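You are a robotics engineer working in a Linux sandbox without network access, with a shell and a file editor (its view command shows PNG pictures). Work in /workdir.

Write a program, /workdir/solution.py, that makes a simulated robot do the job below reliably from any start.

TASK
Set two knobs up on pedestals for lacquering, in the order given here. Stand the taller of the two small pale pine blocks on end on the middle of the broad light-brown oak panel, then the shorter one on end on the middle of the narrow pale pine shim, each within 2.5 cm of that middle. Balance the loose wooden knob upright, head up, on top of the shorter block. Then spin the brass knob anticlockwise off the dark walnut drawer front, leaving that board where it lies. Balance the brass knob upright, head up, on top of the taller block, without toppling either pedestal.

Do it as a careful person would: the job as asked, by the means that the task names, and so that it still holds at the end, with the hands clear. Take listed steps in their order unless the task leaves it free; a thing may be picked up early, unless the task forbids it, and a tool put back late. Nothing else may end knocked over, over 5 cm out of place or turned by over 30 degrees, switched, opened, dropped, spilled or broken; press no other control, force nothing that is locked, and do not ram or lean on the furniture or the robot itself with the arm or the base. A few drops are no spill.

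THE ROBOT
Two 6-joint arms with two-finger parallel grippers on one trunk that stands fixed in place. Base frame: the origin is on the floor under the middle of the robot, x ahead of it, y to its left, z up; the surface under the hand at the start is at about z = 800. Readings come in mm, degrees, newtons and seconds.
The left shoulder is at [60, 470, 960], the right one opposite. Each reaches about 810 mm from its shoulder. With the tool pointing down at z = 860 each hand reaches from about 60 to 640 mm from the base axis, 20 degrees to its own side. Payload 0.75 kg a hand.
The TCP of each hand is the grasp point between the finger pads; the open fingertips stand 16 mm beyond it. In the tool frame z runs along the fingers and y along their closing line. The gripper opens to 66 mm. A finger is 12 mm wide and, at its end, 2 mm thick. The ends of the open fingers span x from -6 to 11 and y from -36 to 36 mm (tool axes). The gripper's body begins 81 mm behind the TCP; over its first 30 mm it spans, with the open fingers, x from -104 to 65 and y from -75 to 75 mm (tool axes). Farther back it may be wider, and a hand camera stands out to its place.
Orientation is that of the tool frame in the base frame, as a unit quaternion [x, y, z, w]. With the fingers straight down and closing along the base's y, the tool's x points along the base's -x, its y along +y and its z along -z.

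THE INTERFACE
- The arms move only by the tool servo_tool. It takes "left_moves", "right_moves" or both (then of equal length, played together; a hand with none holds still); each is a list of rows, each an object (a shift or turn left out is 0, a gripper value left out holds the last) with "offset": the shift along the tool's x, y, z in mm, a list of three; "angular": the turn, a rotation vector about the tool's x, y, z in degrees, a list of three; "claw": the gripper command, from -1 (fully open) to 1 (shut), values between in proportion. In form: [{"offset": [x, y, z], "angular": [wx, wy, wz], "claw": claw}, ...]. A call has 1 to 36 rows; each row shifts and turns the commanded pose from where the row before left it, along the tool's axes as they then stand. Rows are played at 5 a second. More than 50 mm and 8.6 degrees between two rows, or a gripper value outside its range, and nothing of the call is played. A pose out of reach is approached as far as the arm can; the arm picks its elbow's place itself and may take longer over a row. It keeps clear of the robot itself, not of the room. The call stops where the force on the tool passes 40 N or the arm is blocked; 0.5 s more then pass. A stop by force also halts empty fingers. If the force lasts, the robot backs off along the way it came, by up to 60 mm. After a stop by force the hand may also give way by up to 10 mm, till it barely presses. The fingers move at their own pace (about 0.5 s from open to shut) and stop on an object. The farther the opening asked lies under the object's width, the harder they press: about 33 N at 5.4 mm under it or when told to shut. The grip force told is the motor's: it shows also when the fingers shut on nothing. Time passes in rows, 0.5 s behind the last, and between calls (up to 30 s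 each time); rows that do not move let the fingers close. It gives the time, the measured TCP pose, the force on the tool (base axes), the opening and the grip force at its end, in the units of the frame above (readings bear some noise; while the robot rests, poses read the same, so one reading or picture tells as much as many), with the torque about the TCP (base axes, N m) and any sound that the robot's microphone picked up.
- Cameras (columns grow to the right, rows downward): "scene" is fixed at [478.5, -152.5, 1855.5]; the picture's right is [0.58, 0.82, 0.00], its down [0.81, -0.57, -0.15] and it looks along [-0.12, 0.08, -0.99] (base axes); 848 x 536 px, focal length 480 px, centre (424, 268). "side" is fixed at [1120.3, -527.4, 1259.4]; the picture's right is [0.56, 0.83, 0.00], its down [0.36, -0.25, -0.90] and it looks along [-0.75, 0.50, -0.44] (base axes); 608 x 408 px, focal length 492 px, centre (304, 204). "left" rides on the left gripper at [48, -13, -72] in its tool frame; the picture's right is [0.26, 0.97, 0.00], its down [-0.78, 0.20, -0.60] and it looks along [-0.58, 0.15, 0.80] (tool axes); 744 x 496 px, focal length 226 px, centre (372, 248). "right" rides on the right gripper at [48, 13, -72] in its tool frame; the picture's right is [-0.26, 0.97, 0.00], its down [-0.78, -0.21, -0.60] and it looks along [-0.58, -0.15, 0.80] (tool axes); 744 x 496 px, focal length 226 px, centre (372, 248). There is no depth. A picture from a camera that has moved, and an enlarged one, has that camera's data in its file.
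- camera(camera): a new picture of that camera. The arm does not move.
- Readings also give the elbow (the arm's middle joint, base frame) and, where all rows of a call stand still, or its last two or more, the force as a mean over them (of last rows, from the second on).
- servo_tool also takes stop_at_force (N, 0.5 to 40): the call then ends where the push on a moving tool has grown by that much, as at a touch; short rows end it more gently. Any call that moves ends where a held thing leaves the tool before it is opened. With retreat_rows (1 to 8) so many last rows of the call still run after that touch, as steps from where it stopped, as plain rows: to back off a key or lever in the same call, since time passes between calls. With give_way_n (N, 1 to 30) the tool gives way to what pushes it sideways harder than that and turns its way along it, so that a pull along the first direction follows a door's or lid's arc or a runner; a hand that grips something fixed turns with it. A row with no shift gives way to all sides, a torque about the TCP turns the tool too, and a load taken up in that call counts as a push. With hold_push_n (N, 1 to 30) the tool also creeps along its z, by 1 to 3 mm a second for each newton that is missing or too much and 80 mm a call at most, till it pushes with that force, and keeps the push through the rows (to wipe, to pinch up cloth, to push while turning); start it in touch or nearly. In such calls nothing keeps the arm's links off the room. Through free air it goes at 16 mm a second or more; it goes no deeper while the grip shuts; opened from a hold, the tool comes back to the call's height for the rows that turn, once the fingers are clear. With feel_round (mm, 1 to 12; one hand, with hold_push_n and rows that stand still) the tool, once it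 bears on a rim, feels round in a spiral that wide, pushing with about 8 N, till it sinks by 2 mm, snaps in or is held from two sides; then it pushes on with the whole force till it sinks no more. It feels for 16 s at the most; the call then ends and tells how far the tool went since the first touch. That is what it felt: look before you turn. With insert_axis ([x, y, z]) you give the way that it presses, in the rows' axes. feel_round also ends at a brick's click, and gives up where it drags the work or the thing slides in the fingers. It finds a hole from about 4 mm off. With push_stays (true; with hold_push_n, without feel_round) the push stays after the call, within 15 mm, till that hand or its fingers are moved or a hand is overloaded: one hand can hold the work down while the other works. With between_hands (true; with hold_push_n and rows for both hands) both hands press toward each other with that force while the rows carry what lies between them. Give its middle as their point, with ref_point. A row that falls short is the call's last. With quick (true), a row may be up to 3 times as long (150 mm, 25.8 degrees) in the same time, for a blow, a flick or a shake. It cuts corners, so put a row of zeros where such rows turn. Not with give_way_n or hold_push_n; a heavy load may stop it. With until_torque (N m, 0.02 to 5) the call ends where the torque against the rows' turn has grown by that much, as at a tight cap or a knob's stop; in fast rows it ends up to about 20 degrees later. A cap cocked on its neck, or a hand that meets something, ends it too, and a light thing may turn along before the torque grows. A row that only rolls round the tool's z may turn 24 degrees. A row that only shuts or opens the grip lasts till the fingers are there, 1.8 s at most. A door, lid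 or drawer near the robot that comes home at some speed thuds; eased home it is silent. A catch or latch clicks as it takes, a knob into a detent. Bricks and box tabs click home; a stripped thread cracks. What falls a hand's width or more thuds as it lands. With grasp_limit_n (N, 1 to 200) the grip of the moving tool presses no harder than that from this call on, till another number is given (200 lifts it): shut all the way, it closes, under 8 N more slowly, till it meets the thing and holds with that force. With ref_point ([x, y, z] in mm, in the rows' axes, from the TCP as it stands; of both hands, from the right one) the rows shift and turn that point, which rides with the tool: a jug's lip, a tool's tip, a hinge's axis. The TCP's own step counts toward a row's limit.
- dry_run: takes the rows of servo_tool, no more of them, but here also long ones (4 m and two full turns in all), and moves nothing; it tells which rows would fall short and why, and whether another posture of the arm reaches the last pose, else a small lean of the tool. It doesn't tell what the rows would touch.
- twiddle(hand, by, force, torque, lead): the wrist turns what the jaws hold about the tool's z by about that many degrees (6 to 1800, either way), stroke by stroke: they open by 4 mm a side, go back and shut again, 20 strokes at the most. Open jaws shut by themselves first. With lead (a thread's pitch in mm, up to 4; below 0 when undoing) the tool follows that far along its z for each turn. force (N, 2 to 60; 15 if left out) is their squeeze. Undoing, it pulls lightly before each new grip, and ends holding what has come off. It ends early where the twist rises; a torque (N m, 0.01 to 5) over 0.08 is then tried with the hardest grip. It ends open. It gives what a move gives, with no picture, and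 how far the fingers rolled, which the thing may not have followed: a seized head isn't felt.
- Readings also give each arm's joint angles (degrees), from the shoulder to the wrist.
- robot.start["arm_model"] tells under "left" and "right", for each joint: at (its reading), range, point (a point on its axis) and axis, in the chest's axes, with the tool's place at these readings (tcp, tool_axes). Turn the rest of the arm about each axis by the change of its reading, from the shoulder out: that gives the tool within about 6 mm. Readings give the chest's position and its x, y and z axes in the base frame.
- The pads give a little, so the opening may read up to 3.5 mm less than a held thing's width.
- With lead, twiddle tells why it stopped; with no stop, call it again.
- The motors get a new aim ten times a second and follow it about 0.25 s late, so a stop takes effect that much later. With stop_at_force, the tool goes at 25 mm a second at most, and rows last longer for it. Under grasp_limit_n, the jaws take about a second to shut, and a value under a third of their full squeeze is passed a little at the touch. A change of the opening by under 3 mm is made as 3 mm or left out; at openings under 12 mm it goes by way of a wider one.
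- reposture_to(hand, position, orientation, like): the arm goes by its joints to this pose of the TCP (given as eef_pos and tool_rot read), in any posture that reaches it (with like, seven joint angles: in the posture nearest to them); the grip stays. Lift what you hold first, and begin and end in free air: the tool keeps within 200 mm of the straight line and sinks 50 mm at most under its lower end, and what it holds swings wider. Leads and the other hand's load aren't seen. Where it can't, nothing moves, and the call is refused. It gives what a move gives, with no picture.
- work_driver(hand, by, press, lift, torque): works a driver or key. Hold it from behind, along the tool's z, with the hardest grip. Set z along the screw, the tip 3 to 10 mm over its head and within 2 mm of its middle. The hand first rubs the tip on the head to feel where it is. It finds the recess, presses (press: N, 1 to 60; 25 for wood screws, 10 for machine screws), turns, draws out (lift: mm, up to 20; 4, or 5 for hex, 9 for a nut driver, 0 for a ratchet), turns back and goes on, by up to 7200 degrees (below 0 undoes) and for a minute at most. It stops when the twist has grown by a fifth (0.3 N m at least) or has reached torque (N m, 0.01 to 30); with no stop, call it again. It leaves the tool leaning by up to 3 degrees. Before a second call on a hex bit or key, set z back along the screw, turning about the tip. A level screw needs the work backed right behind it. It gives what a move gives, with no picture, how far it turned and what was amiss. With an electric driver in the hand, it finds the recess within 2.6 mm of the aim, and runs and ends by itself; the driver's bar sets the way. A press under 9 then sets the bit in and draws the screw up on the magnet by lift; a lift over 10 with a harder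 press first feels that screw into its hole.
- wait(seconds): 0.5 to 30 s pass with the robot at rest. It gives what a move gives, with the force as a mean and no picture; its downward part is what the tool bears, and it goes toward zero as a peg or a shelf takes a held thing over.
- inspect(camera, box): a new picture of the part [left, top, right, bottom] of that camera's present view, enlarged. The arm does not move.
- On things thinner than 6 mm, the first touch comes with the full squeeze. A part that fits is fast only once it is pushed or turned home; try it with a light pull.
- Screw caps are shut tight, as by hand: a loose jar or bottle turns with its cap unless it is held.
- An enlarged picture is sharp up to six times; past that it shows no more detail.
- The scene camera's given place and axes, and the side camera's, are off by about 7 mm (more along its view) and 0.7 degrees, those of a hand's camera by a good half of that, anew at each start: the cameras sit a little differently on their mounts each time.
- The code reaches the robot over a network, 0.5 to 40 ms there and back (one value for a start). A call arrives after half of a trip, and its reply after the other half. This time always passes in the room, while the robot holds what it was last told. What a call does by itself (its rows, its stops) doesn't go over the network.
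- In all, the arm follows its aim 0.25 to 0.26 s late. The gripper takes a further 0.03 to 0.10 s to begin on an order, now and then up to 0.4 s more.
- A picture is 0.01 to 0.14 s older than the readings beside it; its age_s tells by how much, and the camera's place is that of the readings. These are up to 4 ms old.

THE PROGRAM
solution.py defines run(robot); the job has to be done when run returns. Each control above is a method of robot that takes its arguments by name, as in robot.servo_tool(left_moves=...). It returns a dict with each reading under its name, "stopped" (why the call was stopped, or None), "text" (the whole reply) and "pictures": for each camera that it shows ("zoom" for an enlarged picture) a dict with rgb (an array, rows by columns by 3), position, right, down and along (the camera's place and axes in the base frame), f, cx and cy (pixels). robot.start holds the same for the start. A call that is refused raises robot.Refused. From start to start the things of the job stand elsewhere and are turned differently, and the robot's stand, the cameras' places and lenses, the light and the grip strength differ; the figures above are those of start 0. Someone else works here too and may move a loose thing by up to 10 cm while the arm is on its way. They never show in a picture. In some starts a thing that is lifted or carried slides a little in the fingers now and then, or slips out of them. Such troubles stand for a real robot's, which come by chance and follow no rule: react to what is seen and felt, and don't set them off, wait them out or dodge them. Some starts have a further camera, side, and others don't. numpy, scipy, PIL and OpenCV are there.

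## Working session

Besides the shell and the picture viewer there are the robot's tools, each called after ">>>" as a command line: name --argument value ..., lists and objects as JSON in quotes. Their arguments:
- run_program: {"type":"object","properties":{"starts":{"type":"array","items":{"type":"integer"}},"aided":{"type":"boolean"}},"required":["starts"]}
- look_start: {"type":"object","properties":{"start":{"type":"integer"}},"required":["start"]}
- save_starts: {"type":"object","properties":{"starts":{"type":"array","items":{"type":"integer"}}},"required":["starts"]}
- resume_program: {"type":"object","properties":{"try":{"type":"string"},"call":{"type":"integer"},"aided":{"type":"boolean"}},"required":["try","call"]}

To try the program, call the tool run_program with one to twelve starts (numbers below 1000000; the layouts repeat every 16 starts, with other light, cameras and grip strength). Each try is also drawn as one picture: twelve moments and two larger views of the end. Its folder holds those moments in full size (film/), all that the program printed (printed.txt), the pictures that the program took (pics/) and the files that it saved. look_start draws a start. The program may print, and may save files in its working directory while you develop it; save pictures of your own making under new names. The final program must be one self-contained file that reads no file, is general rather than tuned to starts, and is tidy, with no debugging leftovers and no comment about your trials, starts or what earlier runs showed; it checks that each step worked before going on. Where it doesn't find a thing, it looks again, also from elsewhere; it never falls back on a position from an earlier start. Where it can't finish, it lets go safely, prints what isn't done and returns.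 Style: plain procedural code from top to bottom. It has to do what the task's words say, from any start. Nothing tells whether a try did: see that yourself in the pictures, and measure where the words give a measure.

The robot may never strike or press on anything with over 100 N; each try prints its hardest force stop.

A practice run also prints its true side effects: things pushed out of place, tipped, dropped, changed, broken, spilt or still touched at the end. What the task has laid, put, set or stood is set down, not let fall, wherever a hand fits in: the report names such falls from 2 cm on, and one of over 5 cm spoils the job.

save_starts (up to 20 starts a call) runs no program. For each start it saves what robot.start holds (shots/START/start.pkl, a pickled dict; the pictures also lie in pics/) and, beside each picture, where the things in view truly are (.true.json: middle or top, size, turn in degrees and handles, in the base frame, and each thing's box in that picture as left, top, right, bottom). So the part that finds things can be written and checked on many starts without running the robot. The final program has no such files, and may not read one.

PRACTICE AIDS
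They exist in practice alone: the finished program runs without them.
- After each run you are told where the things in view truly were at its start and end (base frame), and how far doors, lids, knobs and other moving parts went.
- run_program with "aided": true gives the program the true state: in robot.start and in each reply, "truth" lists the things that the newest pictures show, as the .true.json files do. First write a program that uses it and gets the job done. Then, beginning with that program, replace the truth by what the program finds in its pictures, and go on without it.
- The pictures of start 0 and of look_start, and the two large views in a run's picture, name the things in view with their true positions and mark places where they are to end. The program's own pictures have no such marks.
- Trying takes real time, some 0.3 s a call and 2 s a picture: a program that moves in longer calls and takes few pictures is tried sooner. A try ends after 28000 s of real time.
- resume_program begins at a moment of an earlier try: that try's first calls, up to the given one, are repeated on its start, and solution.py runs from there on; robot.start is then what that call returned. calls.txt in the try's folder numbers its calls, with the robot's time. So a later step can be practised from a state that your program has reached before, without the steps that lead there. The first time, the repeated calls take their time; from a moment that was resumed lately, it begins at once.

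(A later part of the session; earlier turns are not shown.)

```bash
cd /workdir/dev; cat p1_models.py p2_vision.py
```

```text
"""Stand two pine blocks on their boards and balance a knob on each.

The scene camera finds the things. The arms' readings are only rough, so each
grasp and each setting down is steered by the hand's camera: the things'
outlines are fitted to its picture, which tells where the fingers truly are.
Poses are 4 x 4 matrices in mm; a thing's origin is the middle of its foot.
"""
from functools import cache
from itertools import combinations, product
from operator import itemgetter
from types import SimpleNamespace

import cv2
import numpy as np
from numpy.linalg import inv, norm
from scipy import ndimage
from scipy.spatial import ConvexHull, KDTree
from scipy.spatial.transform import Rotation

first = itemgetter(0)


class Setback(Exception):
    """A step did not work; the table has to be looked over anew."""


# ---------------------------------------------------------------- geometry

def pose(at=(0, 0, 0), axes='z', angles=0):
    """A pose from a place and Euler angles in degrees."""
    result = np.eye(4)
    result[:3, :3] = Rotation.from_euler(axes, angles, degrees=True).as_matrix()
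    result[:3, 3] = at
    return result


def carry(frame, points):
    """Points given in a frame, expressed in that frame's parent."""
    return np.asarray(points) @ frame[:3, :3].T + frame[:3, 3]


def raised(frame, height):
    return pose((0, 0, height)) @ frame


def nudge(step, pivot):
    """The motion of a shift and a rotation vector (degrees) about a pivot."""
    motion = np.eye(4)
    motion[:3, :3] = Rotation.from_rotvec(step[3:], degrees=True).as_matrix()
    motion[:3, 3] = pivot + step[:3] - motion[:3, :3] @ pivot
    return motion


def turn_of(frame):
    return Rotation.from_matrix(frame[:3, :3]).as_rotvec(degrees=True)


def lean_of(frame):
    return np.degrees(np.arccos(np.clip(frame[2, 2], -1, 1)))


def upright(frame):
    return lean_of(frame) < 10


def swung(direction, onto):
    """The least turn that lays one direction on another."""
    turn = Rotation.align_vectors([onto], [direction])[0]
    return nudge(np.r_[0, 0, 0, turn.as_rotvec(degrees=True)], np.zeros(3))


def bearing(vector):
    return np.degrees(np.arctan2(vector[1], vector[0]))


def apart(a, b):
    """The level distance between two poses."""
    return norm(a[:2, 3] - b[:2, 3])


def block(xs, ys, zs):
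    return np.array([(x, y, z) for x in xs for y in ys for z in zs], float)


def rings(profile, sides=24):
    angles = np.arange(sides) * 2 * np.pi / sides
    return np.array([(r * np.cos(a), r * np.sin(a), z) for r, z in profile for a in angles])


def solid(stuff, parts, **more):
    """A body of convex parts: their faces, and points strewn along their edges."""
    faces, samples = [], []
    for corners in parts:
        hull = ConvexHull(corners)
        normals = hull.equations[:, :3]
        faces.append(np.unique(hull.equations.round(5), axis=0))
        for i, neighbours in enumerate(hull.neighbors):
            for k, j in enumerate(neighbours):
                if j > i and normals[i] @ normals[j] < 0.999:
                    a, b = corners[np.delete(hull.simplices[i], k)]
                    count = max(1, round(norm(b - a) / 1.2))
                    samples += [(a + (n + 0.5) / count * (b - a), (b - a) / count,
                                 normals[i], normals[j]) for n in range(count)]
    return SimpleNamespace(stuff=stuff, parts=parts, corners=np.vstack(parts), faces=faces,
                           edges=np.array(samples), **more)


def cuboid(stuff, length, width, height, leans=(0,), chamfer=1.2):
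    size = np.array((length, width, height), float)
    corners = np.vstack([block(*zip(-half, half)) for half in size / 2 - chamfer * (1 - np.eye(3))])
    return solid(stuff, [corners + (0, 0, height / 2)], size=size, leans=leans, round=False)


def knob(stuff, profile):
    """A turned knob from (radius, height) pairs; it stands, lies or rests on its head."""
    radius, rim = max(profile)
    lying = np.degrees(np.arctan2(rim, radius - profile[0][0]))
    return solid(stuff, [rings(profile[:2]), rings(profile[1:])], leans=(0, lying, 125, 175),
                 size=np.array((2 * radius, 2 * radius, profile[-1][1])), rim=rim, round=True)


def finger(side, sections):
    """Part of a finger from sections (z, x from, x to, y from, y to), y from its pad."""
    return solid('black', [np.vstack([block(s[1:3], side * np.array(s[3:]), s[:1])
                                      for s in sections])])


# ------------------------------------------------------ the things, the robot

TABLE = 800.0
TIP = (16.6, -1.9, 7.8, 0.0, 2.0)
WAIST = (-15.0, -12.95, 14.45, 2.95, 14.9)
ROOT = (-62.0, -32.0, 30.0, 6.0, 50.0)
SHAPES = {
    'tall block': cuboid('pine', 35, 35, 70, leans=(0, 90)),
    'short block': cuboid('pine', 35, 35, 50, leans=(0, 90)),
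    'shim': cuboid('pine', 170, 50, 14),
    'panel': cuboid('oak', 200, 140, 16),
    'drawer front': cuboid('walnut', 300, 140, 20),
    'wooden knob': knob('oak', [(10.5, 0), (8.6, 12.5), (18.4, 20), (22.7, 28),
                                (19.3, 36.5), (5, 40)]),
    'brass knob': knob('brass', [(8.7, 0), (7.1, 10.3), (13.8, 16.6), (16.8, 23.1),
                                 (14.3, 30.2), (4, 33)]),
    'finger 1': finger(1, (TIP, WAIST)),
    'finger -1': finger(-1, (TIP, WAIST)),
    'knuckle 1': finger(1, (WAIST, ROOT)),
    'knuckle -1': finger(-1, (WAIST, ROOT)),
    'stand': cuboid('black', 400, 1200, 32),
}
BOARDS = ('drawer front', 'panel', 'shim')
BLOCKS = ('tall block', 'short block')
KNOBS = ('wooden knob', 'brass knob')
STEPS = (('tall block', 'panel'), ('short block', 'shim'),
         ('wooden knob', 'short block'), ('brass knob', 'tall block'))
SIDES = {'left': 1, 'right': -1}
OPEN = 66.0
STROKE = 280.0  # degrees that the wrist turns in one go
SWINGS = (0, -15, 15, -30, 30, -45, 45, -60, 60, -90, 90)  # of the hand from the arm's line
FRICTION = np.array((0.2, 1.1, 0.3, 0.3, 0.2, 0.25))  # degrees by which each joint trails


def fingers(tool, gap, parts=('finger', 'knuckle')):
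    return {f'{part} {side}': tool @ pose((0, side * gap / 2, 0))
            for part in parts for side in (1, -1)}


def middle(name, frame):
    return carry(frame, (0, 0, SHAPES[name].size[2] / 2))


def top(name, frame):
    return frame @ pose((0, 0, SHAPES[name].size[2]))


def lowest(name, frame):
    return carry(frame, SHAPES[name].corners)[:, 2].min()


def resting(name, spot, yaw=0, lean=0):
    """The pose of a thing whose middle is over a spot and whose lowest point is level with it."""
    frame = pose(axes='ZY', angles=(yaw, lean))
    return pose(np.asarray(spot) - (*middle(name, frame)[:2], lowest(name, frame))) @ frame


def alike(name, one, other):
    """Whether two poses of a thing are much the same; a block's two ends look alike."""
    agreement = one[:3, 2] @ other[:3, 2]
    return (norm(middle(name, one) - middle(name, other)) < 12
            and (agreement if name in KNOBS else abs(agreement)) > 0.9)


def without(things, *names):
    return {name: frame for name, frame in things.items() if name not in names}


def over(name, frame, points, margin=0.0):
    """Which points lie over a standing thing's footprint, grown by a margin."""
    return (abs(carry(inv(frame), points)[..., :2]) < SHAPES[name].size[:2] / 2 + margin).all(-1)


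# ---------------------------------------------------------------- pictures

def view_of(picture, grey=None):
    """Prepare a picture: its camera, its materials by tint against the table, its edges."""
    camera = pose(picture['position'])
    axes = np.c_[picture['right'], picture['down'], picture['along']]
    camera[:3, :3] = Rotation.from_matrix(axes).as_matrix()
    sharp = cv2.GaussianBlur(picture['rgb'].astype(np.float32), (0, 0), 0.7)
    soft = cv2.GaussianBlur(sharp, (0, 0), 1.0)
    tint = -np.diff(np.log(soft + 4))
    if grey is None:
        grey, pale = np.array((0.02, 0.08)), tint[soft[..., 1] > 70][::7]
        for span in (0.12, 0.06, 0.03):
            grey = np.median(np.vstack([pale[norm(pale - grey, axis=1) < span], grey]), axis=0)
    warm, red = (tint - grey) @ (0.6, 0.8), (tint - grey) @ (0.8, -0.6)
    stuff = {'pine': (warm > 0.10) & (warm < 0.36) & (abs(red) < 0.07),
             'oak': (warm > 0.22) & (warm < 0.55) & (abs(red) < 0.08),
             'walnut': (red > 0.07) & (warm > 0.08),
             'brass': (warm > 0.45) | (warm > 0.2) & (red < -0.05),
             'black': (soft.max(2) < 80) & (red < 0.07)}
    light = np.log(soft + 10)
    mean = light.mean(2, keepdims=True)
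    layers = np.dstack([mean, 2 * (light - mean)])
    dx, dy = cv2.Sobel(layers, -1, 1, 0), cv2.Sobel(layers, -1, 0, 1)
    slope = 250 * np.sqrt(((dx + 1j * dy) ** 2).sum(2))
    edges = cv2.Canny(slope.real.astype(np.int16), slope.imag.astype(np.int16), 30, 60,
                      L2gradient=True) > 0
    return SimpleNamespace(camera=camera, f=picture['f'], sharp=sharp, grey=grey, stuff=stuff,
                           centre=np.array((picture['cx'], picture['cy'])) - 0.5, warm=warm,
                           size=np.array(edges.shape[::-1]), distances={}, focus=None,
                           edges=np.argwhere(edges)[:, ::-1], slants=np.angle(slope[edges]))


def project(view, points):
    seen = carry(inv(view.camera), points)
    return view.centre + view.f * seen[..., :2] / np.maximum(seen[..., 2:], 1.0)


def on_level(view, pixels, height):
    """Where the rays through some pixels meet a level plane."""
    rays = np.c_[(pixels - view.centre) / view.f, np.ones(len(pixels))] @ view.camera[:3, :3].T
    eye = view.camera[:3, 3]
    return eye + rays * (height - eye[2]) / np.minimum(rays[:, 2:], -0.01)


def cells(view, pixels):
    """The rows and columns of the picture that are nearest to some pixels."""
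    whole = np.clip(pixels + 0.5, 0, view.size - 1).astype(int)
    return whole[..., 1], whole[..., 0]


def edge_distances(view, stuff):
    """For 16 directions: how far each pixel is from an edge of that material facing so."""
    if stuff not in view.distances:
        maps = []
        for facing in np.arange(16) * np.pi / 8:
            out = np.array((np.cos(facing), np.sin(facing)))
            edges = view.edges[abs(np.cos(view.slants - facing)) > 0.92]
            for depth in (2.5, 4):
                edges = edges[view.stuff[stuff][cells(view, edges - depth * out)]]
            blank = np.ones(view.size[::-1], np.uint8)
            blank[cells(view, edges)] = 0
            far = np.minimum(cv2.distanceTransform(blank, cv2.DIST_L2, 3), 99)
            maps.append(np.pad(far[1:-1, 1:-1].round().astype(np.uint8), 1, constant_values=12))
        view.distances[stuff] = np.array(maps)
    return view.distances[stuff]


def hidden(eye, points, things):
    """Which points lie behind one of the things."""
    covered = np.zeros(len(points), bool)
    for name, frame in things.items():
        start, ends = carry(inv(frame), eye), carry(inv(frame), points)
        for faces in SHAPES[name].faces:
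            a = faces[:, :3] @ start + faces[:, 3] + 0.15
            b = ends @ faces[:, :3].T + faces[:, 3] + 0.15
            crossing = a / (a - b + 1e-12)
            covered |= (np.where(b < a, crossing, 0).max(1, initial=0)
                        < np.where(b > a, crossing, 1).min(1, initial=1))
    return covered


def outline(view, name, frame, others, most):
    """Points on a thing's visible edges, their outward normals in the picture,
    and which of them belong to its silhouette."""
    eye = view.camera[:3, 3]
    edges = SHAPES[name].edges
    front = (edges[:, 2:] * (carry(inv(frame), eye) - edges[:, :1])).sum(2) > 0
    rim = front[:, 0] != front[:, 1]
    keep = rim | front.all(1) & ((edges[:, 2] * edges[:, 3]).sum(1) < 0.8)
    edges, rim = edges[keep], rim[keep]
    points = carry(frame, edges[:, 0])
    pixels = project(view, points)
    along = project(view, carry(frame, edges[:, 0] + edges[:, 1])) - pixels
    out = project(view, carry(frame, edges[:, 0] + 0.1 * edges[:, 2:].sum(1))) - pixels
    length = norm(along, axis=1) + 1e-9
    normals = along[:, ::-1] * (1, -1) / length[:, None]
    normals *= np.sign((normals * out).sum(1, keepdims=True))
    keep = np.flatnonzero(((pixels > 5) & (pixels < view.size - 6)).all(1))
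    spacing = max(3, length[keep].sum() / most)
    keep = keep[np.diff(np.cumsum(length[keep]) // spacing, prepend=0) > 0]
    keep = keep[~hidden(eye, points[keep], {**others, name: frame})]
    return points[keep], normals[keep], rim[keep]


def likeness(view, name, points, normals, blur):
    """How well each of many placings of an outline lies on the picture's edges."""
    facing = np.round(np.arctan2(normals[:, 1], normals[:, 0]) * 8 / np.pi).astype(int) % 16
    far = edge_distances(view, SHAPES[name].stuff)[(facing, *cells(view, project(view, points)))]
    return (1 / (1 + (far / blur) ** 2)).mean(-1)


def align(view, things, others, pivot, spread):
    """Search for the common step, in units of its spread, that lays the things roughly
    on the picture's edges."""
    outlines = {}
    for name, frame in things.items():
        points, normals, rim = outline(view, name, frame, {**things, **others}, 60)
        if rim.sum() > 5:
            outlines[name] = points[rim], normals[rim], norm(project(view, points).std(0)) ** 0.5
    total = sum(weight for _, _, weight in outlines.values())
    random = np.random.default_rng(0)
    trials = random.normal(size=(3000, 6))
    for blur in (20, 14, 10, 7, 5, 3, 2, 2):
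        steps = trials * spread
        turns = Rotation.from_rotvec(-steps[:, 3:], degrees=True).as_matrix()
        score = -0.003 * (trials ** 2).sum(1)
        for name, (points, normals, weight) in outlines.items():
            moved = (points - pivot) @ turns + pivot + steps[:, None, :3]
            score += weight / total * likeness(view, name, moved, normals, blur)
        best = trials[np.argsort(-score)[:60]]
        a, b, c = best[random.integers(60, size=(3, 1200))]
        trials = np.vstack([best, a + 0.6 * (b - c) + 0.03 * random.normal(size=a.shape)])
    return best[0]


def edges_across(view, stuff, pixels, normals, reach):
    """Edges of a material on short lines across an outline: their offsets and strengths."""
    offsets = np.arange(-reach - 1.5, reach + 1.6, 0.5)
    lines = pixels[:, None] + offsets[:, None] * normals[:, None]
    along = normals[:, None, ::-1] * (1, -1)
    colour = np.mean([cv2.remap(view.sharp, (lines + k * along).astype(np.float32), None,
                                cv2.INTER_LINEAR, borderMode=cv2.BORDER_REPLICATE)
                      for k in range(-2, 3)], axis=0)
    change = (colour[:, 4:] - colour[:, :-4]) / (colour.mean(1, keepdims=True) + 10)
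    strength = np.sqrt(change.mean(2) ** 2 + 12 * change.var(2))
    a, b, c = strength[:, :-2], strength[:, 1:-1], strength[:, 2:]
    inside = view.stuff[stuff][cells(view, lines[:, 3:-3] - 3 * normals[:, None])]
    peak = (b >= a) & (b > c) & (b > 0.02) & inside
    return (offsets[3:-3] + peak * 0.25 * (a - c) / np.minimum(a - 2 * b + c, -1e-9),
            peak * np.minimum(b / 0.12, 1))


def refine(view, things, others, pivot, spread, slack=None, rough=(0,) * 6):
    """Fit outlines to nearby edges. The things move together by about spread, and each
    on its own by its slack. Gives the common motion, the new poses and, for each thing,
    the share of its visible silhouette that lies on edges."""
    slack = slack or {}
    scale = np.concatenate([spread, *(slack.get(name, np.zeros(6)) for name in things)])
    motion, gone = nudge(rough * spread, pivot), np.r_[rough, np.zeros(6 * len(things))]
    things = {name: motion @ frame for name, frame in things.items()}
    for reach in (6, 4, 2.5, 2):
        effects, found, owners = [], [], []
        for k, (name, frame) in enumerate(things.items(), 1):
            points, normals, rim = outline(view, name, frame, {**things, **others}, 160)
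            if rim.sum() < 8:
                continue
            offsets, strengths = edges_across(view, SHAPES[name].stuff, project(view, points),
                                              normals, 2 * reach)
            seen = carry(inv(view.camera), points)
            unit = np.maximum(1, 0.45 * view.f / seen[:, 2:])
            found.append((offsets / unit, strengths))
            pull = np.c_[normals, -(normals * seen[:, :2]).sum(1) / seen[:, 2]]
            pull = view.f / seen[:, 2:] / unit * pull @ view.camera[:3, :3].T
            effect = np.zeros((len(points), len(things) + 1, 6))
            for slot, about in ((0, pivot), (k, frame[:3, 3])):
                effect[:, slot] = np.c_[pull, np.radians(np.cross(points - about, pull))]
            effects.append(effect.reshape(len(points), -1) * scale)
            owners.append(k * rim)
        if not effects:
            return motion, things, dict.fromkeys(things, 0.0)
        effect, owners = np.vstack(effects), np.concatenate(owners)
        offsets, strengths = np.concatenate(found, axis=1)
        step, each = np.zeros(len(scale)), np.arange(len(effect))
        for width in reach * np.array((1, 0.8, 0.6, 0.5, 0.4)):
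            misses = offsets - (effect @ step)[:, None]
            pick = each, (strengths * np.exp(-0.5 * (misses / width) ** 2)).argmax(1)
            weight = (strengths[pick] / (1 + (2 * misses[pick] / width) ** 2) / width) ** 2
            weight[owners == 0] *= 0.15
            step = np.linalg.solve(effect.T * weight @ effect + np.eye(len(scale)),
                                   effect.T @ (weight * offsets[pick]) - gone)
        gone += step
        common, *own = (step * scale).reshape(-1, 6)
        motion = nudge(common, pivot) @ motion
        things = {name: nudge(common, pivot) @ nudge(alone, frame[:3, 3]) @ frame
                  for alone, (name, frame) in zip(own, things.items())}
    hits = (strengths[pick] > 0.25) & (abs(offsets[pick] - effect @ step) < 1.3)
    return motion, things, {name: hits[owners == k].sum() / max(1, (owners == k).sum())
                            for k, name in enumerate(things, 1)}


def fit(view, things, others, pivot, spread, slack=None):
    """Search roughly, then refine."""
    rough = align(view, things, others, pivot, spread)
    return refine(view, things, others, pivot, spread, slack, rough)


def loose(shift, turn):
    return np.repeat((shift, turn), 3).astype(float)


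def sliding(shift, turn):
    return np.array((shift, shift, 0, 0, 0, turn), float)
```

```bash
cd /workdir/dev; cat p3_survey.py p4_plan.py
```

```text
# ---------------------------------------------------------- finding the things

def surfaces(world, name):
    """What a thing may rest on, as (name, height); None is the table."""
    bearers = () if name in BOARDS else BOARDS + BLOCKS * (name in KNOBS)
    return [(None, TABLE)] + [(other, top(other, world[other])[2, 3]) for other in bearers
                              if other in world and upright(world[other])]


def spots_on(view, name, world, bearer, height, rise):
    """A grid of spots on a surface over which the picture shows the thing's material."""
    mask = view.stuff[SHAPES[name].stuff].astype(np.uint8)
    room = cv2.distanceTransform(cv2.medianBlur(mask, 5), cv2.DIST_L2, 3)
    if name in BOARDS:
        mask = cv2.morphologyEx((room > 3).astype(np.uint8), cv2.MORPH_CLOSE, np.ones((45, 45)))
    else:
        mask = room > 3
    grid = 6 if name in BOARDS else 2.5
    pixels = 2 * np.argwhere(mask[::2, ::2])[:, ::-1]
    if view.focus is not None:
        pixels = pixels[norm(pixels - project(view, view.focus), axis=1) < view.size[1] / 4]
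    spots = on_level(view, pixels, height + rise)
    spots = spots[(spots[:, 0] > 175) & (spots[:, 0] < 900) & (abs(spots[:, 1]) < 700)]
    spots = np.unique((spots[:, :2] / grid).round(), axis=0) * grid
    spots = np.c_[spots, np.full(len(spots), height)]
    if bearer:
        return spots[over(bearer, world[bearer], spots)]
    for other, _ in surfaces(world, name)[1:]:
        spots = spots[~over(other, world[other], spots)]
    return spots


def best_spot(view, name, spots, yaw, lean):
    """Over which of some spots a thing's outline matches best: score, spot and yaw."""
    centre = np.median(spots, axis=0)
    points, normals, _ = outline(view, name, resting(name, centre, yaw, lean), {}, 50)
    if len(points) <= 10:
        return 0, centre, yaw
    scores = likeness(view, name, points + (spots - centre)[:, None], normals, 3)
    return scores.max(), spots[scores.argmax()], yaw


def search(view, name, world):
    """Likely poses of a thing in a picture, for each surface and each way to rest on it."""
    nearby = block(np.arange(-4, 4.1, 0.5), np.arange(-4, 4.1, 0.5), (0,))
    guesses = []
    for (bearer, height), lean in product(surfaces(world, name), SHAPES[name].leans):
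        rise = middle(name, resting(name, (0, 0, 0), 0, lean))[2]
        spots = spots_on(view, name, world, bearer, height, rise)
        if not len(spots):
            continue
        if name in KNOBS:
            yaws = range(0, 360, 15) if 30 < lean < 150 else [0]
        else:
            yaws = range(0, 180, 4) if name in BOARDS else range(0, 90 + lean, 10)
        rough = sorted((best_spot(view, name, spots, yaw, lean) for yaw in yaws), key=first)[-4:]
        score, spot, yaw = max((best_spot(view, name, spot + nearby, yaw, lean)
                                for _, spot, yaw in rough), key=first)
        if score > 0.4:
            guesses.append(resting(name, spot, yaw, lean))
    return guesses


def filled(view, name, frame):
    """The share of a thing's image that shows its material."""
    mask = np.zeros(view.size[::-1], np.uint8)
    for part in SHAPES[name].parts:
        corners = project(view, carry(frame, part)).round().astype(np.int32)
        cv2.fillConvexPoly(mask, cv2.convexHull(corners), 1)
    return view.stuff[SHAPES[name].stuff][mask > 0].sum() / max(1, mask.sum())


def sightings(view, name, world):
    """Fitted poses of a thing that lie wholly in a picture, as (merit, name, pose)."""
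    found = []
    for guess in search(view, name, world) + ([world[name]] if name in world else []):
        spread = sliding(6, 8)
        if name not in BOARDS:
            spread += (0, 0, 1.5, 1, 1, 0) if upright(guess) else (0, 0, 2, 5, 5, 0)
        _, fitted, shares = refine(view, {name: guess}, {}, middle(name, guess), spread)
        frame = fitted[name]
        pixels = project(view, carry(frame, SHAPES[name].corners))
        if name in BOARDS or ((pixels > 0) & (pixels < view.size)).all():
            merit = shares[name] * min(1, 0.2 + filled(view, name, frame))
            spot = (*middle(name, frame)[:2], lowest(name, guess))
            axis, lean = (0, 0) if upright(guess) else (2, lean_of(frame))
            found.append((merit, name, resting(name, spot, bearing(frame[:2, axis]), lean)))
    return found


def enlarged(job, camera, view, spot):
    """An enlarged picture of the surroundings of a spot; None if it is out of view."""
    centre = project(view, spot)
    if ((centre < 0) | (centre > view.size)).any():
        return None
    share = 190 * view.f / norm(spot - view.camera[:3, 3]) / view.size[1]
    size = (view.size * min(share, 1)).round()
    corner = np.clip((centre - size / 2).round(), 0, view.size - size)
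    reply = job.robot.inspect(camera=camera, box=[int(v) for v in (*corner, *corner + size)])
    close = view_of(reply['pictures']['zoom'], view.grey)
    close.camera = view.camera
    return close


def patches(view, world):
    """The places of the patches of wood or brass that the boards don't account for."""
    spots = []
    for stuff, board in (('pine', 'shim'), ('oak', 'panel'), ('brass', None)):
        mask = view.stuff[stuff] & ((view.warm < 0.27) == (stuff == 'pine')) & ~view.stuff['black']
        mask = mask.astype(np.uint8)
        if board in world:
            corners = project(view, carry(world[board], SHAPES[board].corners))
            cv2.fillConvexPoly(mask, cv2.convexHull(corners.round().astype(np.int32)), 0)
        mask = cv2.morphologyEx(mask, cv2.MORPH_OPEN, np.ones((5, 5)))
        spots += list(on_level(view, cv2.connectedComponentsWithStats(mask)[3][1:], TABLE + 30))
    return [spot for spot in spots if 175 < spot[0] < 900 and abs(spot[1]) < 700]


def missing(job):
    held = [arm.held for arm in job.arms]
    return [name for name in BOARDS + BLOCKS + KNOBS if name not in [*job.world, *held]]


def weigh(seen, name, before):
    """The likeliest distinct poses of a thing, each with the weight of its evidence: its
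    merit from each viewpoint, more if it was there before, less if it has fallen over."""
    seen = [[(merit, frame) for merit, what, frame in view if what == name] for view in seen]
    options = []
    for _, frame in sorted(sum(seen, []), key=first, reverse=True):
        if not any(alike(name, frame, other) for _, other in options):
            merits = [max((merit - 0.6 for merit, other in view if alike(name, frame, other)),
                          default=-1) for view in seen]
            weight = sum(merit for merit in merits if merit > 0) or max(merits)
            weight += 0.25 * (name in before and alike(name, frame, before[name]))
            options.append((weight - 0.08 * (not upright(frame)), frame))
    return sorted((option for option in options if option[0] > 0), key=first)[-3:]


def settle(job, seen, before):
    """Take the likeliest poses at which no two pieces overlap into the world.
    Gives the pieces for which another pose is nearly as likely."""
    job.world = without(job.world, *BLOCKS, *KNOBS)
    names = [name for name in missing(job) if name not in BOARDS]
    layouts = []
    for options in product(*(weigh(seen, name, before) + [(0, None)] for name in names)):
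        layout = {name: frame for name, (weight, frame) in zip(names, options) if weight}
        if all(norm(middle(*a) - middle(*b)) > 28 for a, b in combinations(layout.items(), 2)):
            layouts.append((sum(weight for weight, _ in options), layout))
    most, best = max(layouts, key=lambda layout: layout[0])
    job.world.update(best)
    return {name for weight, layout in layouts for name in best
            if weight > most - 0.12 and layout.get(name) is not best[name]}


def find_boards(job, view, before):
    """Add the boards that a picture shows to the world."""
    for name in BOARDS:
        if name not in job.world:
            merit, _, frame = max(sightings(view, name, before), key=first, default=(0, name, None))
            trace('board', name, merit)
            if merit > 0.5:
                job.world[name] = frame


def find_pieces(job, camera, view, spots, seen, before, doubtful):
    """Look for the blocks and knobs in enlarged pictures: at some spots, then, while any is
    missing, at whatever else is wood or brass. Gives those that are still in doubt."""
    seen.append([])
    sought = doubtful | set(missing(job)) - set(BOARDS)
    world = {**before, **job.world}
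    places = [(spot, spot) for spot in spots + patches(view, world)]
    places += [(middle(name, world[name]), None) for name in BOARDS if name in job.world]
    for count, (spot, focus) in enumerate(places):
        if count >= len(spots) and not doubtful and not sought & set(missing(job)):
            break
        if focus is not None and any(norm((spot - other)[:2]) < 20 for other, _ in places[:count]):
            continue
        close = enlarged(job, camera, view, spot)
        if close is None:
            continue
        close.focus = focus
        for name, base in STEPS:
            for merit, _, frame in sightings(close, name, world) if name in sought else []:
                seen[-1].append((merit, name, frame))
                if name in KNOBS and stands_on({**world, name: frame}, name, base):
                    seen[-1].append((0.7 * merit, base, world[base]))  # hidden by its knob
        doubtful = settle(job, seen, before)
    trace('pieces', doubtful, [(n[:5], round(w, 2), f[:3, 3].round().tolist(), round(lean_of(f))) for n in sought for w, f in weigh(seen, n, before)])
    return doubtful


def same_way_up(name, frame, last):
    """A lying block's pose with the same end for its foot as at its last known pose;
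    if it stood then, it has toppled away from there."""
    way = middle(name, frame) - last[:3, 3] if upright(last) else last[:3, 2]
    if upright(frame) or way[:2] @ frame[:2, 2] > 0:
        return frame
    return top(name, frame) @ pose(axes='y', angles=180)


def map_table(job, view):
    """Note where the table is bare, and where dark things that are not part of the job lie."""
    grid = np.mgrid[200:900:10, -760:760:10, TABLE:TABLE + 1].T[0]
    pixels = project(view, grid)
    light = view.sharp[cells(view, pixels)][..., 1] * ((pixels > 0) & (pixels < view.size)).all(2)
    pale = light > 0.6 * np.percentile(light, 70)
    known = hidden(view.camera[:3, 3], grid.reshape(-1, 3), job.world).reshape(pale.shape)
    dark = ndimage.binary_opening(~pale & ~ndimage.binary_dilation(known, iterations=2))
    job.clutter = KDTree(grid[dark & ndimage.binary_fill_holes(~dark)][:, :2])
    room = 10 * ndimage.distance_transform_edt(pale & ~known)
    job.bare = grid[::5, ::5][room[::5, ::5] > 45]


def stands_on(world, name, base):
    """Whether a thing stands upright near the middle of another's top."""
    if name not in world or base not in world:
        return False
    offset = world[name][:3, 3] - top(base, world[base])[:3, 3]
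    return (upright(world[name]) and upright(world[base]) and abs(offset[2]) < 8
            and norm(offset[:2]) < (18 if base in BOARDS else 11))


# ---------------------------------------------------------------- planning

def arm_of(start, hand):
    """The measures of an arm, and what is known of its hand."""
    model = start['arm_model'][hand]
    shoulder, elbow, wrist = np.array(model['point'])[[1, 3, 5]]
    arm = SimpleNamespace(hand=hand, shoulder=shoulder + start['chest position'],
                          upper=norm(elbow - shoulder), fore=norm(wrist - elbow),
                          palm=norm(model['tcp'] - wrist), error=np.zeros(6), mount=None,
                          held=None, hold=None, origin=None, sag=np.zeros(6))
    take_readings(arm, start)
    arm.command = arm.read
    arm.given_mount = inv(arm.read) @ view_of(start['pictures'][hand]).camera
    return arm


def wrist_of(arm, tool):
    return tool[:3, 3] - arm.palm * tool[:3, 2]


def joints_of(arm, tool):
    """Waist, shoulder, elbow, forearm roll, wrist bend and hand roll, with the elbow up."""
    line = wrist_of(arm, tool) - arm.shoulder
    span = norm(line)
    inner, outer = (np.degrees(np.arccos(min(1, (a * a + span * span - b * b) / (2 * a * span))))
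                    for a, b in ((arm.upper, arm.fore), (arm.fore, arm.upper)))
    slope = np.degrees(np.arccos(line[2] / span))
    turn = pose(axes='ZY', angles=(bearing(line), slope + outer)).T @ tool
    return np.array((bearing(line), slope - inner, inner + outer, bearing(turn[:2, 2]),
                     lean_of(turn), bearing(turn[2, :2] * (-1, 1))))


def tool_of(arm, joints):
    return (pose(arm.shoulder, 'ZY', joints[:2]) @ pose((0, 0, arm.upper), 'y', joints[2])
            @ pose((0, 0, arm.fore), 'ZYZ', joints[3:]) @ pose((0, 0, arm.palm)))


def tool_at(spot, heading, tilt):
    """Fingers closing level, pointing down and by a tilt toward a heading."""
    return pose(spot, 'ZY', (heading, 180 - tilt))


def hover(tool):
    """A pose over a working pose from which the hand's camera sees the work."""
    return raised(tool, 30) @ pose((0, 0, -30))


def as_read(arm, tool):
    """What the readings say when the tool truly has a pose."""
    return nudge(-arm.error, tool[:3, 3]) @ tool


def strain(arm, tool):
    """How awkward a pose is: a stretched or folded arm, a straight or wound-up wrist."""
    tool = as_read(arm, tool)
    span = norm(wrist_of(arm, tool) - arm.shoulder)
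    roll, bend, twist = abs(joints_of(arm, tool)[3:])
    if not (190 < span < 578 and 12 < bend < 118 and max(roll, twist) < 155):
        return np.inf
    return ((max(0, span - 530) / 18) ** 2 + (max(0, 270 - span) / 50) ** 2
            + (max(0, 34 - bend) / 10) ** 2 + (max(0, bend - 100) / 15) ** 2
            + (roll / 130) ** 4 + (twist / 130) ** 4)


@cache
def hand_points(gap):
    """Points on the hand, in its own frame."""
    sections = np.vstack([np.linspace(TIP, WAIST, 5), np.linspace(WAIST, ROOT, 6)])
    one = np.vstack([block(np.linspace(*s[1:3], 4), gap / 2 + np.linspace(*s[3:], 3), s[:1])
                     for s in sections])
    body = block(np.linspace(-104, 65, 11), np.linspace(-75, 75, 11), (-81, -111))
    return np.vstack([one, one * (1, -1, 1), body, block((35, 62), (-25, 0, 25), (-62,))])


def clearance(job, points, name=None):
    """Roughly the least distance of some points from everything but the named thing."""
    heights = points[:, 2] - TABLE
    least = min(heights.min(), np.maximum(job.clutter.query(points[:, :2])[0], heights - 45).min())
    for other, frame in {**without(job.world, name), 'stand': pose((-27, 0, TABLE))}.items():
        local = carry(inv(frame), points)
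        local = local[(abs(local) < SHAPES[other].size * (0.5, 0.5, 1) + 50).all(1)]
        for faces in SHAPES[other].faces:
            least = (local @ faces[:, :3].T + faces[:, 3]).max(1).min(initial=least)
    return least


def cost(job, arm, tool, name, gap=OPEN):
    """How poor a pose is for taking or leaving a thing; infinite if it won't do."""
    awkward = max(strain(arm, tool), strain(arm, hover(tool)))
    if awkward == np.inf:
        return awkward
    tilt = 180 - lean_of(tool)
    awkward += (tilt / 64) ** 2 + (max(0, tilt - 50) / 10) ** 2
    room = clearance(job, carry(tool, hand_points(gap)), name)
    return awkward + (max(0, 18 - room) / 6) ** 2 if room > 2 else np.inf


def grasps(name, frame):
    """Ways to take a thing with the fingers closing level, as (drawback, tool pose, opening).
    If need be it is taken askew, and a lying thing by its ends."""
    shape = SHAPES[name]
    _, width, length = shape.size
    head = shape.rim if shape.round else length - 11
    axis, tilts, short = bearing(frame[:2, 2]), range(-45, 65, 5), 8
    if upright(frame):
        axis, tilts, short = bearing(frame[:2, 0]), range(0, 65, 5), 4
        ways = [(0, head, skew, OPEN) for skew in range(0, 180, 15 if shape.round else 90)]
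        ways += [(15, head, skew, OPEN) for skew in (20, 70, 110, 160)]
    elif lean_of(frame) > 160:
        ways, short = [(0, head, skew, OPEN) for skew in range(0, 180, 15)], 12
    else:
        waist = head if shape.round else length / 2
        ways = [(0, head, 0, OPEN), (2, head, 0, width + 12), (3, waist, 0, width + 12)]
        ways += [(6, waist, skew, OPEN) for skew in (-25, 25)]
        ways += [(8, length / 2, 90, length + 16)] * int(length + 16 <= OPEN)
    return [(drawback, tool_at(carry(frame, (0, 0, along)), axis + skew + back, tilt)
             @ pose((-2, 0, -short)), gap)
            for drawback, along, skew, gap in ways for back in (0, 180) for tilt in tilts]


def squared(name, hold):
    """How a thing sits between the fingers once they have shut: they turn a block square."""
    if SHAPES[name].round:
        return hold
    face = hold[:3, abs(hold[1, :3]).argmax()]
    return swung(face, (0, np.sign(face[1]), 0)) @ hold


def attitudes(name, hold, lean):
    """Tool poses, heading along x, that rest a thing held so on the origin with some lean."""
    for roll in range(0, 360, 15 if SHAPES[name].round else 90) if lean else [0]:
        tool = swung((hold @ pose(axes='ZY', angles=(roll, lean)))[:3, 2], (0, 0, 1))
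        tool = pose(angles=90 - bearing(tool[:2, 1])) @ tool
        tool[:3, 3] -= (*middle(name, tool @ hold)[:2], lowest(name, tool @ hold))
        if lean_of(tool) > 109 and (abs(tool[2, 1]) < 0.14 or not lean):
            yield tool


def best_place(job, arm, name, hold, berths):
    """The best way to leave a thing that is held so in one of some berths:
    its cost, what bears the thing, and the tool's pose."""
    tools = {lean: list(attitudes(name, hold, lean)) for lean in {berth.lean for berth in berths}}
    best = (np.inf, None, None)
    for berth in berths:
        if berth.drawback > best[0]:
            break
        for tool, swing in product(tools[berth.lean], SWINGS):
            end = pose(berth.spot, 'z', bearing(berth.spot - arm.shoulder) + swing) @ tool
            total = berth.drawback
            if berth.lean:
                total += 4 - 4 * np.cos(np.radians(bearing((end @ hold)[:2, 2]) - berth.yaw))
            if total < best[0]:
                best = min(best, (total + cost(job, arm, end, name), berth.bearer, end), key=first)
    return best


def best_grasp(job, name, berths):
    """The best way to take a thing for one of some berths: its cost, arm, hold and opening."""
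    best = (np.inf, None, None, None)
    for arm in job.arms:
        ends = {}
        for drawback, grasp, gap in grasps(name, job.world[name]):
            total = drawback + cost(job, arm, grasp, name, gap)
            if total >= best[0]:
                continue
            hold = inv(grasp) @ job.world[name]
            key = tuple(hold[:3, 2:].round(2).flat)
            if key not in ends:
                ends[key] = best_place(job, arm, name, squared(name, hold), berths)[0]
            best = min(best, (total + ends[key], arm, hold, gap), key=first)
    return best


def berth_at(spot, bearer, drawback=0, lean=0, yaw=0):
    """A place for a thing, on a bearer (None is the table); one that lies had best have a yaw."""
    return SimpleNamespace(spot=spot, bearer=bearer, drawback=drawback, lean=lean, yaw=yaw)


def spare_berths(job, name, goal):
    """Where to leave a thing so that the arm nearest to a goal can take it anew,
    in two ranks: upright, or lying with its head toward that arm."""
    shoulder = min((arm.shoulder for arm in job.arms), key=lambda at: norm(at - goal))
    spots = [(None, spot) for spot in job.bare]
    if 'drawer front' in job.world:
        spots += [('drawer front', carry(top('drawer front', job.world['drawer front']), spot))
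                  for spot in block(range(-105, 106, 35), (-35, 0, 35), (0,)) if spot.any()]
    pieces = without(job.world, name, *BOARDS).values()
    standing, lying = [], []
    for bearer, spot in spots:
        far = norm((spot - shoulder)[:2])
        if far < 640 and all(apart(pose(spot), frame) > 75 for frame in pieces):
            standing.append(berth_at(spot, bearer, ((far - 500) / 60) ** 2 + 2 * (not bearer)))
            lying += [berth_at(spot, bearer, ((far - 420) / 50) ** 2 + (lean == 90), lean,
                               bearing(shoulder - spot)) for lean in {SHAPES[name].leans[1], 90}]
    return [sorted(rank, key=lambda berth: berth.drawback) for rank in (standing, lying)]


def path(arm, start, end, shares):
    """Poses on a straight line between two, turning as if the joints turned evenly."""
    before, after = joints_of(arm, start), joints_of(arm, end)
    poses = [tool_of(arm, before + share * (after - before)) for share in shares]
    for share, tool in zip(shares, poses):
        tool[:3, 3] = (1 - share) * start[:3, 3] + share * end[:3, 3]
    return poses
```

```bash
cd /workdir/dev; cat p5_move.py hooks.py drop.py ed.py brief.sh
```

```text
# ------------------------------------------------------------------ moving

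def take_readings(arm, reply):
    arm.read = pose(reply[f'{arm.hand}_eef_pos'])
    arm.read[:3, :3] = Rotation.from_quat(reply[f'{arm.hand}_tool_rot']).as_matrix()
    arm.gap = reply[f'{arm.hand}_finger_gap']
    arm.force = np.array(reply[f'{arm.hand}_force'])


def true_tool(arm):
    return nudge(arm.error, arm.read[:3, 3]) @ arm.read


def play(job, arm, rows, **options):
    """Play rows; a stop or an emptied hand is a setback."""
    start = arm.read
    for done in range(0, len(rows), 36):
        reply = job.robot.servo_tool(**{f'{arm.hand}_moves': rows[done:done + 36]}, **options)
        take_readings(arm, reply)
        if reply['stopped']:
            arm.command = tool_of(arm, joints_of(arm, arm.read) + arm.sag)
        if arm.held and arm.gap < 8:
            back = (start - arm.read)[:3, 3]
            back *= min(1, 60 / (norm(back) + 1))  # the hand has run on since the slip
            job.world[arm.held] = pose(back) @ true_tool(arm) @ arm.hold
            job.doubted, arm.held = arm.held, None
            raise Setback(f'the {job.doubted} slipped out of the fingers')
        if reply['stopped']:
            raise Setback(f'the {arm.hand} arm was stopped: {reply["stopped"]}')


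def row(step):
    return {'offset': step[:3, 3].tolist(), 'angular': turn_of(step).tolist()}


def commands_for(arm, track):
    """Commands that lead each joint along a track by as much as its friction holds it back."""
    lead = joints_of(arm, arm.command) - track[0]
    commands = [arm.command]
    for before, after in zip(track, track[1:]):
        wanted = arm.sag + FRICTION * np.sign(after - before)
        lead = lead + np.clip(wanted - lead, -5 * abs(after - before), 5 * abs(after - before))
        commands.append(tool_of(arm, after + lead))
    return commands


def move(job, arm, goal, pace=30.0):
    """Move the true tool straight to a pose, easing in and out; pace is in mm a row."""
    end = as_read(arm, goal)
    for count in range(int(1.5 * norm((end - arm.read)[:3, 3]) / pace) + 1, 500):
        shares = 0.5 - 0.5 * np.cos(np.linspace(0, np.pi, count + 1))
        track = [joints_of(arm, tool) for tool in path(arm, arm.read, end, shares)]
        commands = commands_for(arm, track)
        rows = [row(inv(a) @ b) for a, b in zip(commands, commands[1:])]
        if all(norm(r['offset']) < 49 and norm(r['angular']) < 8.3 for r in rows):
            break
    arm.command = commands[-1]
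    play(job, arm, rows + [{}])
    reached = joints_of(arm, arm.read)
    last = reached - track[max(0, count - 4)]
    sliding_on = (abs(last) > 0.5) & (last * (track[-1] - track[-2]) > 0)
    lag = joints_of(arm, arm.command) - reached
    sag = np.where(sliding_on, lag - FRICTION * np.sign(last),
                   np.clip(arm.sag, lag - FRICTION, lag + FRICTION))
    trace('move', arm.hand[0], len(rows), goal[:3, 3], 'miss', (true_tool(arm) - goal)[:3, 3], norm(turn_of(inv(goal) @ true_tool(arm))), 'F', arm.force, 'g', arm.gap)
    trace('joints', arm.hand[0], np.sign(last) * sliding_on, joints_of(arm, arm.command) - reached, arm.sag, reached)
    if count > 3 and abs(sag - arm.sag).max() > 3.5 + 0.05 * abs(reached - track[0])[1:3].max():
        # The robot has changed its command by itself.
        trace('RESYNC', sag - arm.sag)
        arm.command = tool_of(arm, reached + arm.sag + FRICTION * np.sign(last))
    else:
        arm.sag += 0.6 * np.clip(sag - arm.sag, -1, 1)


def travel(job, arm, goal):
    """Go to a pose, rising on the way as far as is needed to pass over everything."""
    points = hand_points(OPEN)
    if arm.held:
        points = np.vstack([points, carry(arm.hold, SHAPES[arm.held].edges[::8, 0])])
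    start = true_tool(arm)
    shares = np.linspace(0, 1, 12 + int(apart(start, goal) / 20))
    for height in np.arange(min(start[2, 3], goal[2, 3]), TABLE + 320, 10):
        here, there = (raised(tool, max(0, height - tool[2, 3])) for tool in (start, goal))
        if all(clearance(job, carry(tool, points)) > 28 for tool in path(arm, here, there, shares)):
            break
    if here[2, 3] > start[2, 3]:
        move(job, arm, here)
    move(job, arm, there, 30 if arm.held else 45)
    if there[2, 3] > goal[2, 3]:
        move(job, arm, goal)


def park(job, arm):
    """Rise clear of the things and go to the side, out of the scene camera's way.
    A load is kept low over the table."""
    side, tool = SIDES[arm.hand], true_tool(arm)
    spot = np.array((300, side * 560, TABLE + 230))
    if arm.held and len(job.bare):
        spot = job.bare[norm((job.bare - spot) * (2, 1, 0), axis=1).argmin()] + (0, 0, 140)
    if tool[2, 3] < TABLE + 125:
        move(job, arm, raised(tool, TABLE + 150 - tool[2, 3]), 20)
    if norm(tool[:3, 3] - spot) > 40:
        travel(job, arm, tool_at(spot, side * 10, 0))


def roll(job, arm, angle, pace):
    """Turn the last joint alone; pace is in degrees a row."""
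    count = int(abs(angle) / pace) + 1
    arm.command = arm.command @ pose(angles=angle)
    play(job, arm, [{'angular': [0, 0, angle / count]}] * count)


def grip(job, arm, gap, **options):
    play(job, arm, [{'claw': float(np.clip(1 - 2 * gap / OPEN, -1, 1))}, {}], **options)


# ------------------------------------------------------ looking from the hand

def hand_view(job, arm):
    view = view_of(job.robot.camera(camera=arm.hand)['pictures'][arm.hand], arm.grey)
    arm.read = view.camera @ inv(arm.given_mount)
    return view


def find_mount(job, arm):
    """Find how the hand's camera sits on its mount, by the open fingers in its picture."""
    side = SIDES[arm.hand]
    for heading in (-40, -70, -10):
        move(job, arm, tool_at((400, side * 220, TABLE + 220), side * heading, 0), 45)
        view = view_of(job.robot.camera(camera=arm.hand)['pictures'][arm.hand])
        view.camera = arm.given_mount = inv(arm.read) @ view.camera
        motion, _, shares = fit(view, fingers(np.eye(4), arm.gap, ['finger']),
                                fingers(pose((0, 0, 2)), arm.gap, ['knuckle']),
                                view.camera[:3, 3], loose(4, 0.3))
        arm.mount, arm.grey = inv(motion) @ view.camera, view.grey
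        trace('mount', arm.hand, (arm.mount - arm.given_mount)[:3, 3], shares)
        if min(shares.values()) > 0.7:
            return


def find_hold(arm, view):
    """Find how the held thing sits now, for it may have slid in the fingers.
    Its tint is no guide so near, where its faces shine."""
    name, hold, needed = arm.held, arm.hold, 0.65
    view = SimpleNamespace(**vars(view) | {'camera': arm.mount, 'distances': {}})
    view.stuff = {SHAPES[name].stuff: np.ones(view.warm.shape, bool)}
    for method, slide in ((refine, (3, 1, 3, 3, 7, 3)), (fit, (4, 1, 4, 4, 15, 4))):
        _, fitted, shares = method(view, {name: hold}, fingers(np.eye(4), arm.gap), np.zeros(3),
                                   np.array(slide, float))
        trace('hold', shares, fitted[name][:3, 3], 'moved', (fitted[name] - hold)[:3, 3], turn_of(fitted[name] @ inv(hold)))
        if shares[name] > needed:
            needed, arm.hold = shares[name] + 0.05, fitted[name]


def look(job, arm, spread, target=None):
    """Find where the hand truly is among the things, and how it holds its load.
    A target that is not seen where it should be is a setback."""
    view = hand_view(job, arm)
    tool = true_tool(arm)
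    view.camera = tool @ arm.mount
    riders = fingers(tool, arm.gap)
    if arm.held:
        find_hold(arm, view)
        riders[arm.held] = tool @ arm.hold
    things = without(job.world, arm.held)
    slack = {name: sliding(1.5, 0.7) * (name != target) if upright(frame) else loose(3, 5)
             for name, frame in things.items()}
    motion, things, shares = fit(view, things, riders, tool[:3, 3], spread, slack)
    if target and shares[target] < 0.7:  # it may have shifted a little among the others
        _, shifted, again = fit(view, {target: things[target]}, without(things, target) | riders,
                                things[target][:3, 3], sliding(5, 4) + loose(1, 0.5))
        trace('again', again, (shifted[target] - things[target])[:3, 3])
        if again[target] > 0.75:
            things, shares = things | shifted, shares | again
    found = shares.get(target, 0) > 0.55
    if found or max(shares.values(), default=0) > 0.8:
        tool, view.camera = inv(motion) @ tool, inv(motion) @ view.camera
        arm.error = np.r_[(tool - arm.read)[:3, 3], turn_of(tool @ inv(arm.read))]
    else:
        arm.error = arm.error / 2  # the belief about the hand may be what is wrong
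    trace('look', target, arm.error[:3], arm.error[3:], {n[:5]: round(float(s), 2) for n, s in shares.items() if s})
    if found:
        job.world[target] = inv(motion) @ things[target]
    elif target:
        job.doubted = target
        raise Setback(f'the {target} is not where it was')
    return view


def scene_view(job, before):
    """Find the boards from above; at first their known sizes also correct the camera's pose."""
    view = view_of(job.robot.camera(camera='scene')['pictures']['scene'])
    if job.scene is not None:
        view.camera = job.scene
    find_boards(job, view, before)
    if job.scene is None:
        motion, boards, _ = refine(view, job.world, {}, view.camera[:3, 3],
                                   np.array((0, 0, 10, 0.6, 0.6, 0)),
                                   dict.fromkeys(job.world, sliding(30, 3)))
        job.scene = view.camera = inv(motion) @ view.camera
        job.world = {name: inv(motion) @ frame for name, frame in boards.items()}
    return view


def lookout(job, spot, swing):
    """An arm and a pose from which its camera sees a spot aslant."""
    arm = min(job.arms, key=lambda arm: norm(spot - arm.shoulder))
    for back in range(110, 700, 40):
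        tool = (pose((*spot[:2], TABLE + 180), 'z', bearing(spot - arm.shoulder) + swing)
                @ tool_at((-back, 0, 0), 0, 25))
        if strain(arm, tool) < 4:
            return arm, tool
    return arm, tool_at((350, SIDES[arm.hand] * 300, TABLE + 180), bearing(spot - arm.shoulder), 0)


def survey(job):
    """Find all the things anew: from above, and what that leaves open with a hand's camera."""
    job.last.update(job.world)
    before, job.world, seen = without(job.world, job.doubted), {}, []
    view = scene_view(job, before)
    spots = [middle(*piece) for piece in without(before, *BOARDS).items()]
    doubtful = find_pieces(job, 'scene', view, spots, seen, before, set())
    doubtful |= {job.doubted} & set(KNOBS)  # from above, a knob on its head looks upright
    map_table(job, view)
    hints = {**job.last, **job.world}
    spots = [(middle(name, hints[name]), swing) for swing in (-25, 25)
             for name in sorted(doubtful | set(missing(job))) if name in hints]
    round_trip = [(spot, 0) for spot in block((400, 650), (-450, -150, 200), (TABLE,))]
    for count, (spot, swing) in enumerate(spots + round_trip):
        if not missing(job) and (not doubtful or count >= len(spots)):
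            break
        arm, tool = lookout(job, spot, swing)
        travel(job, arm, tool)
        view = look(job, arm, loose(9, 4))
        find_boards(job, view, before)
        doubtful = find_pieces(job, arm.hand, view, [spot], seen, before, doubtful)
        park(job, arm)
    for name in job.world.keys() & job.last.keys() & set(BLOCKS):
        job.world[name] = same_way_up(name, job.world[name], job.last[name])
    job.doubted = None




# ---- development hooks
import pickle as _pickle, time as _time, traceback as _tb
_LOG = []
_SHOW = []
def _fmt(a):
    if isinstance(a, np.ndarray): return '[' + ' '.join(f'{v:.1f}' for v in a.ravel()) + ']'
    if isinstance(a, (float, np.floating)): return f'{a:.2f}'.rstrip('0').rstrip('.')
    if isinstance(a, dict): return '{' + ' '.join(f'{k}:{_fmt(v)}' for k, v in a.items()) + '}'
    if isinstance(a, (list, tuple)): return '(' + ' '.join(_fmt(v) for v in a) + ')'
    return str(a)
_OUT = [None]
def trace(*a): print(f'#{len(_LOG)}', *[_fmt(x) for x in a], file=_OUT[0], flush=True)
class _Rec:
    def __init__(s, r): s.r = r; s.start = r.start; s.Refused = r.Refused
    def __getattr__(s, n):
        def f(**k):
            try: r = getattr(s.r, n)(**k)
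            except s.Refused as e:
                _LOG.append((n, k, str(e))); trace('REFUSED', n, e); raise
            _LOG.append((n, k, r))
            if n == 'camera' and k['camera'] == 'scene' and 'truth' in r:
                trace('TRUTH', [(t['name'][:5], round(max(t['size'])), t['centre'], t['tilt'], t['yaw']) for t in r['truth'] if t['tilt'] > 3 and ('block' in t['name'] or 'knob' in t['name'])])
            odd = [l for l in r['text'].split('\n') if not l.startswith(('time_s', 'left_', 'right_', 'chest', 'left joints', 'right joints', 'taken', 'stops so far')) and 'of its own' not in l]
            if odd or r['stopped']: trace('TEXT', n, r.get('time_s'), odd, r['stopped'])
            return r
        return f
_run = run
def run(robot):
    t = _time.time(); _OUT[0] = open('trace.txt', 'w')
    try: _run(_Rec(robot))
    except Exception:
        trace(_tb.format_exc()); raise
    finally:
        _pickle.dump((robot.start, _LOG), open('log.pkl', 'wb'))
        print(f'real {_time.time() - t:.0f} cpu {_time.process_time():.0f}')

_play = play; _dropped = set(); _rng = []
def play(job, arm, rows, **options):
    if not _rng: _rng.append(np.random.default_rng(int(abs(job.robot.start['left_eef_pos'][0]) * 10) + _SEED))
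    far = sum(norm(r.get('offset', [0])) for r in rows)
    if arm.held and far > 130 and arm.held not in _dropped and arm.held in _DROP:
        _dropped.add(arm.held); start = arm.read
        k = int(len(rows) * _rng[0].uniform(0.0, 0.6))
        rows = rows[:k] + [{**rows[k], 'claw': float(1 - 2 * (arm.gap + 12) / OPEN)}] + rows[k + 1:k + 3]
        _play(job, arm, rows)
        back = (start - arm.read)[:3, 3]; back *= min(1, 80 / (norm(back) + 1))
        job.world[arm.held] = pose(back) @ true_tool(arm) @ arm.hold
        job.doubted, arm.held = arm.held, None
        trace('DROP', job.doubted, (true_tool(arm) @ arm.hold)[:3, 3], job.world[job.doubted][:3, 3])
        raise Setback('dropped')
    _play(job, arm, rows, **options)
_advance = advance; _fails = [0]
def advance(job, name, base):
    try: _advance(job, name, base); _fails[0] = 0
    except Setback:
        _fails[0] += 1
        if _fails[0] > 4:
            trace('SETBACK SKIP', name); _SKIP.add(name); _fails[0] = 0
        raise
_SKIP = set(); _stands = stands_on
import sys as _sys
def stands_on(world, name, base):
    return _stands(world, name, base) or (_sys._getframe(1).f_code.co_name == 'run' and (name in _SKIP or base in _SKIP))
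_DROP = BLOCKS + KNOBS; _SEED = 7
import re
def sub(f,a,b):
    s=open(f).read(); assert s.count(a)==1,(f,a,s.count(a)); open(f,'w').write(s.replace(a,b))
def fn(f,name,new):
    s=open(f).read(); m=re.search(rf'^def {name}\(.*?(?=^\S|\Z)',s[:],re.S|re.M)
    i=m.start(); m2=re.compile(r'\n\n\n(?=\S)|\n*\Z').search(s,i)
    new=new.strip('\n')
    open(f,'w').write(s[:i]+(new+s[m2.start():] if new else s[m2.end():]))
#!/bin/sh
for r in "$@"; do echo "== $r"; grep -E " (plan|place|DROP|RESYNC|SETBACK|TEXT|REFUSED|AT turned|AT pulled) |Error|line " /workdir/runs/$r/trace.txt | cut -c1-200; done
```

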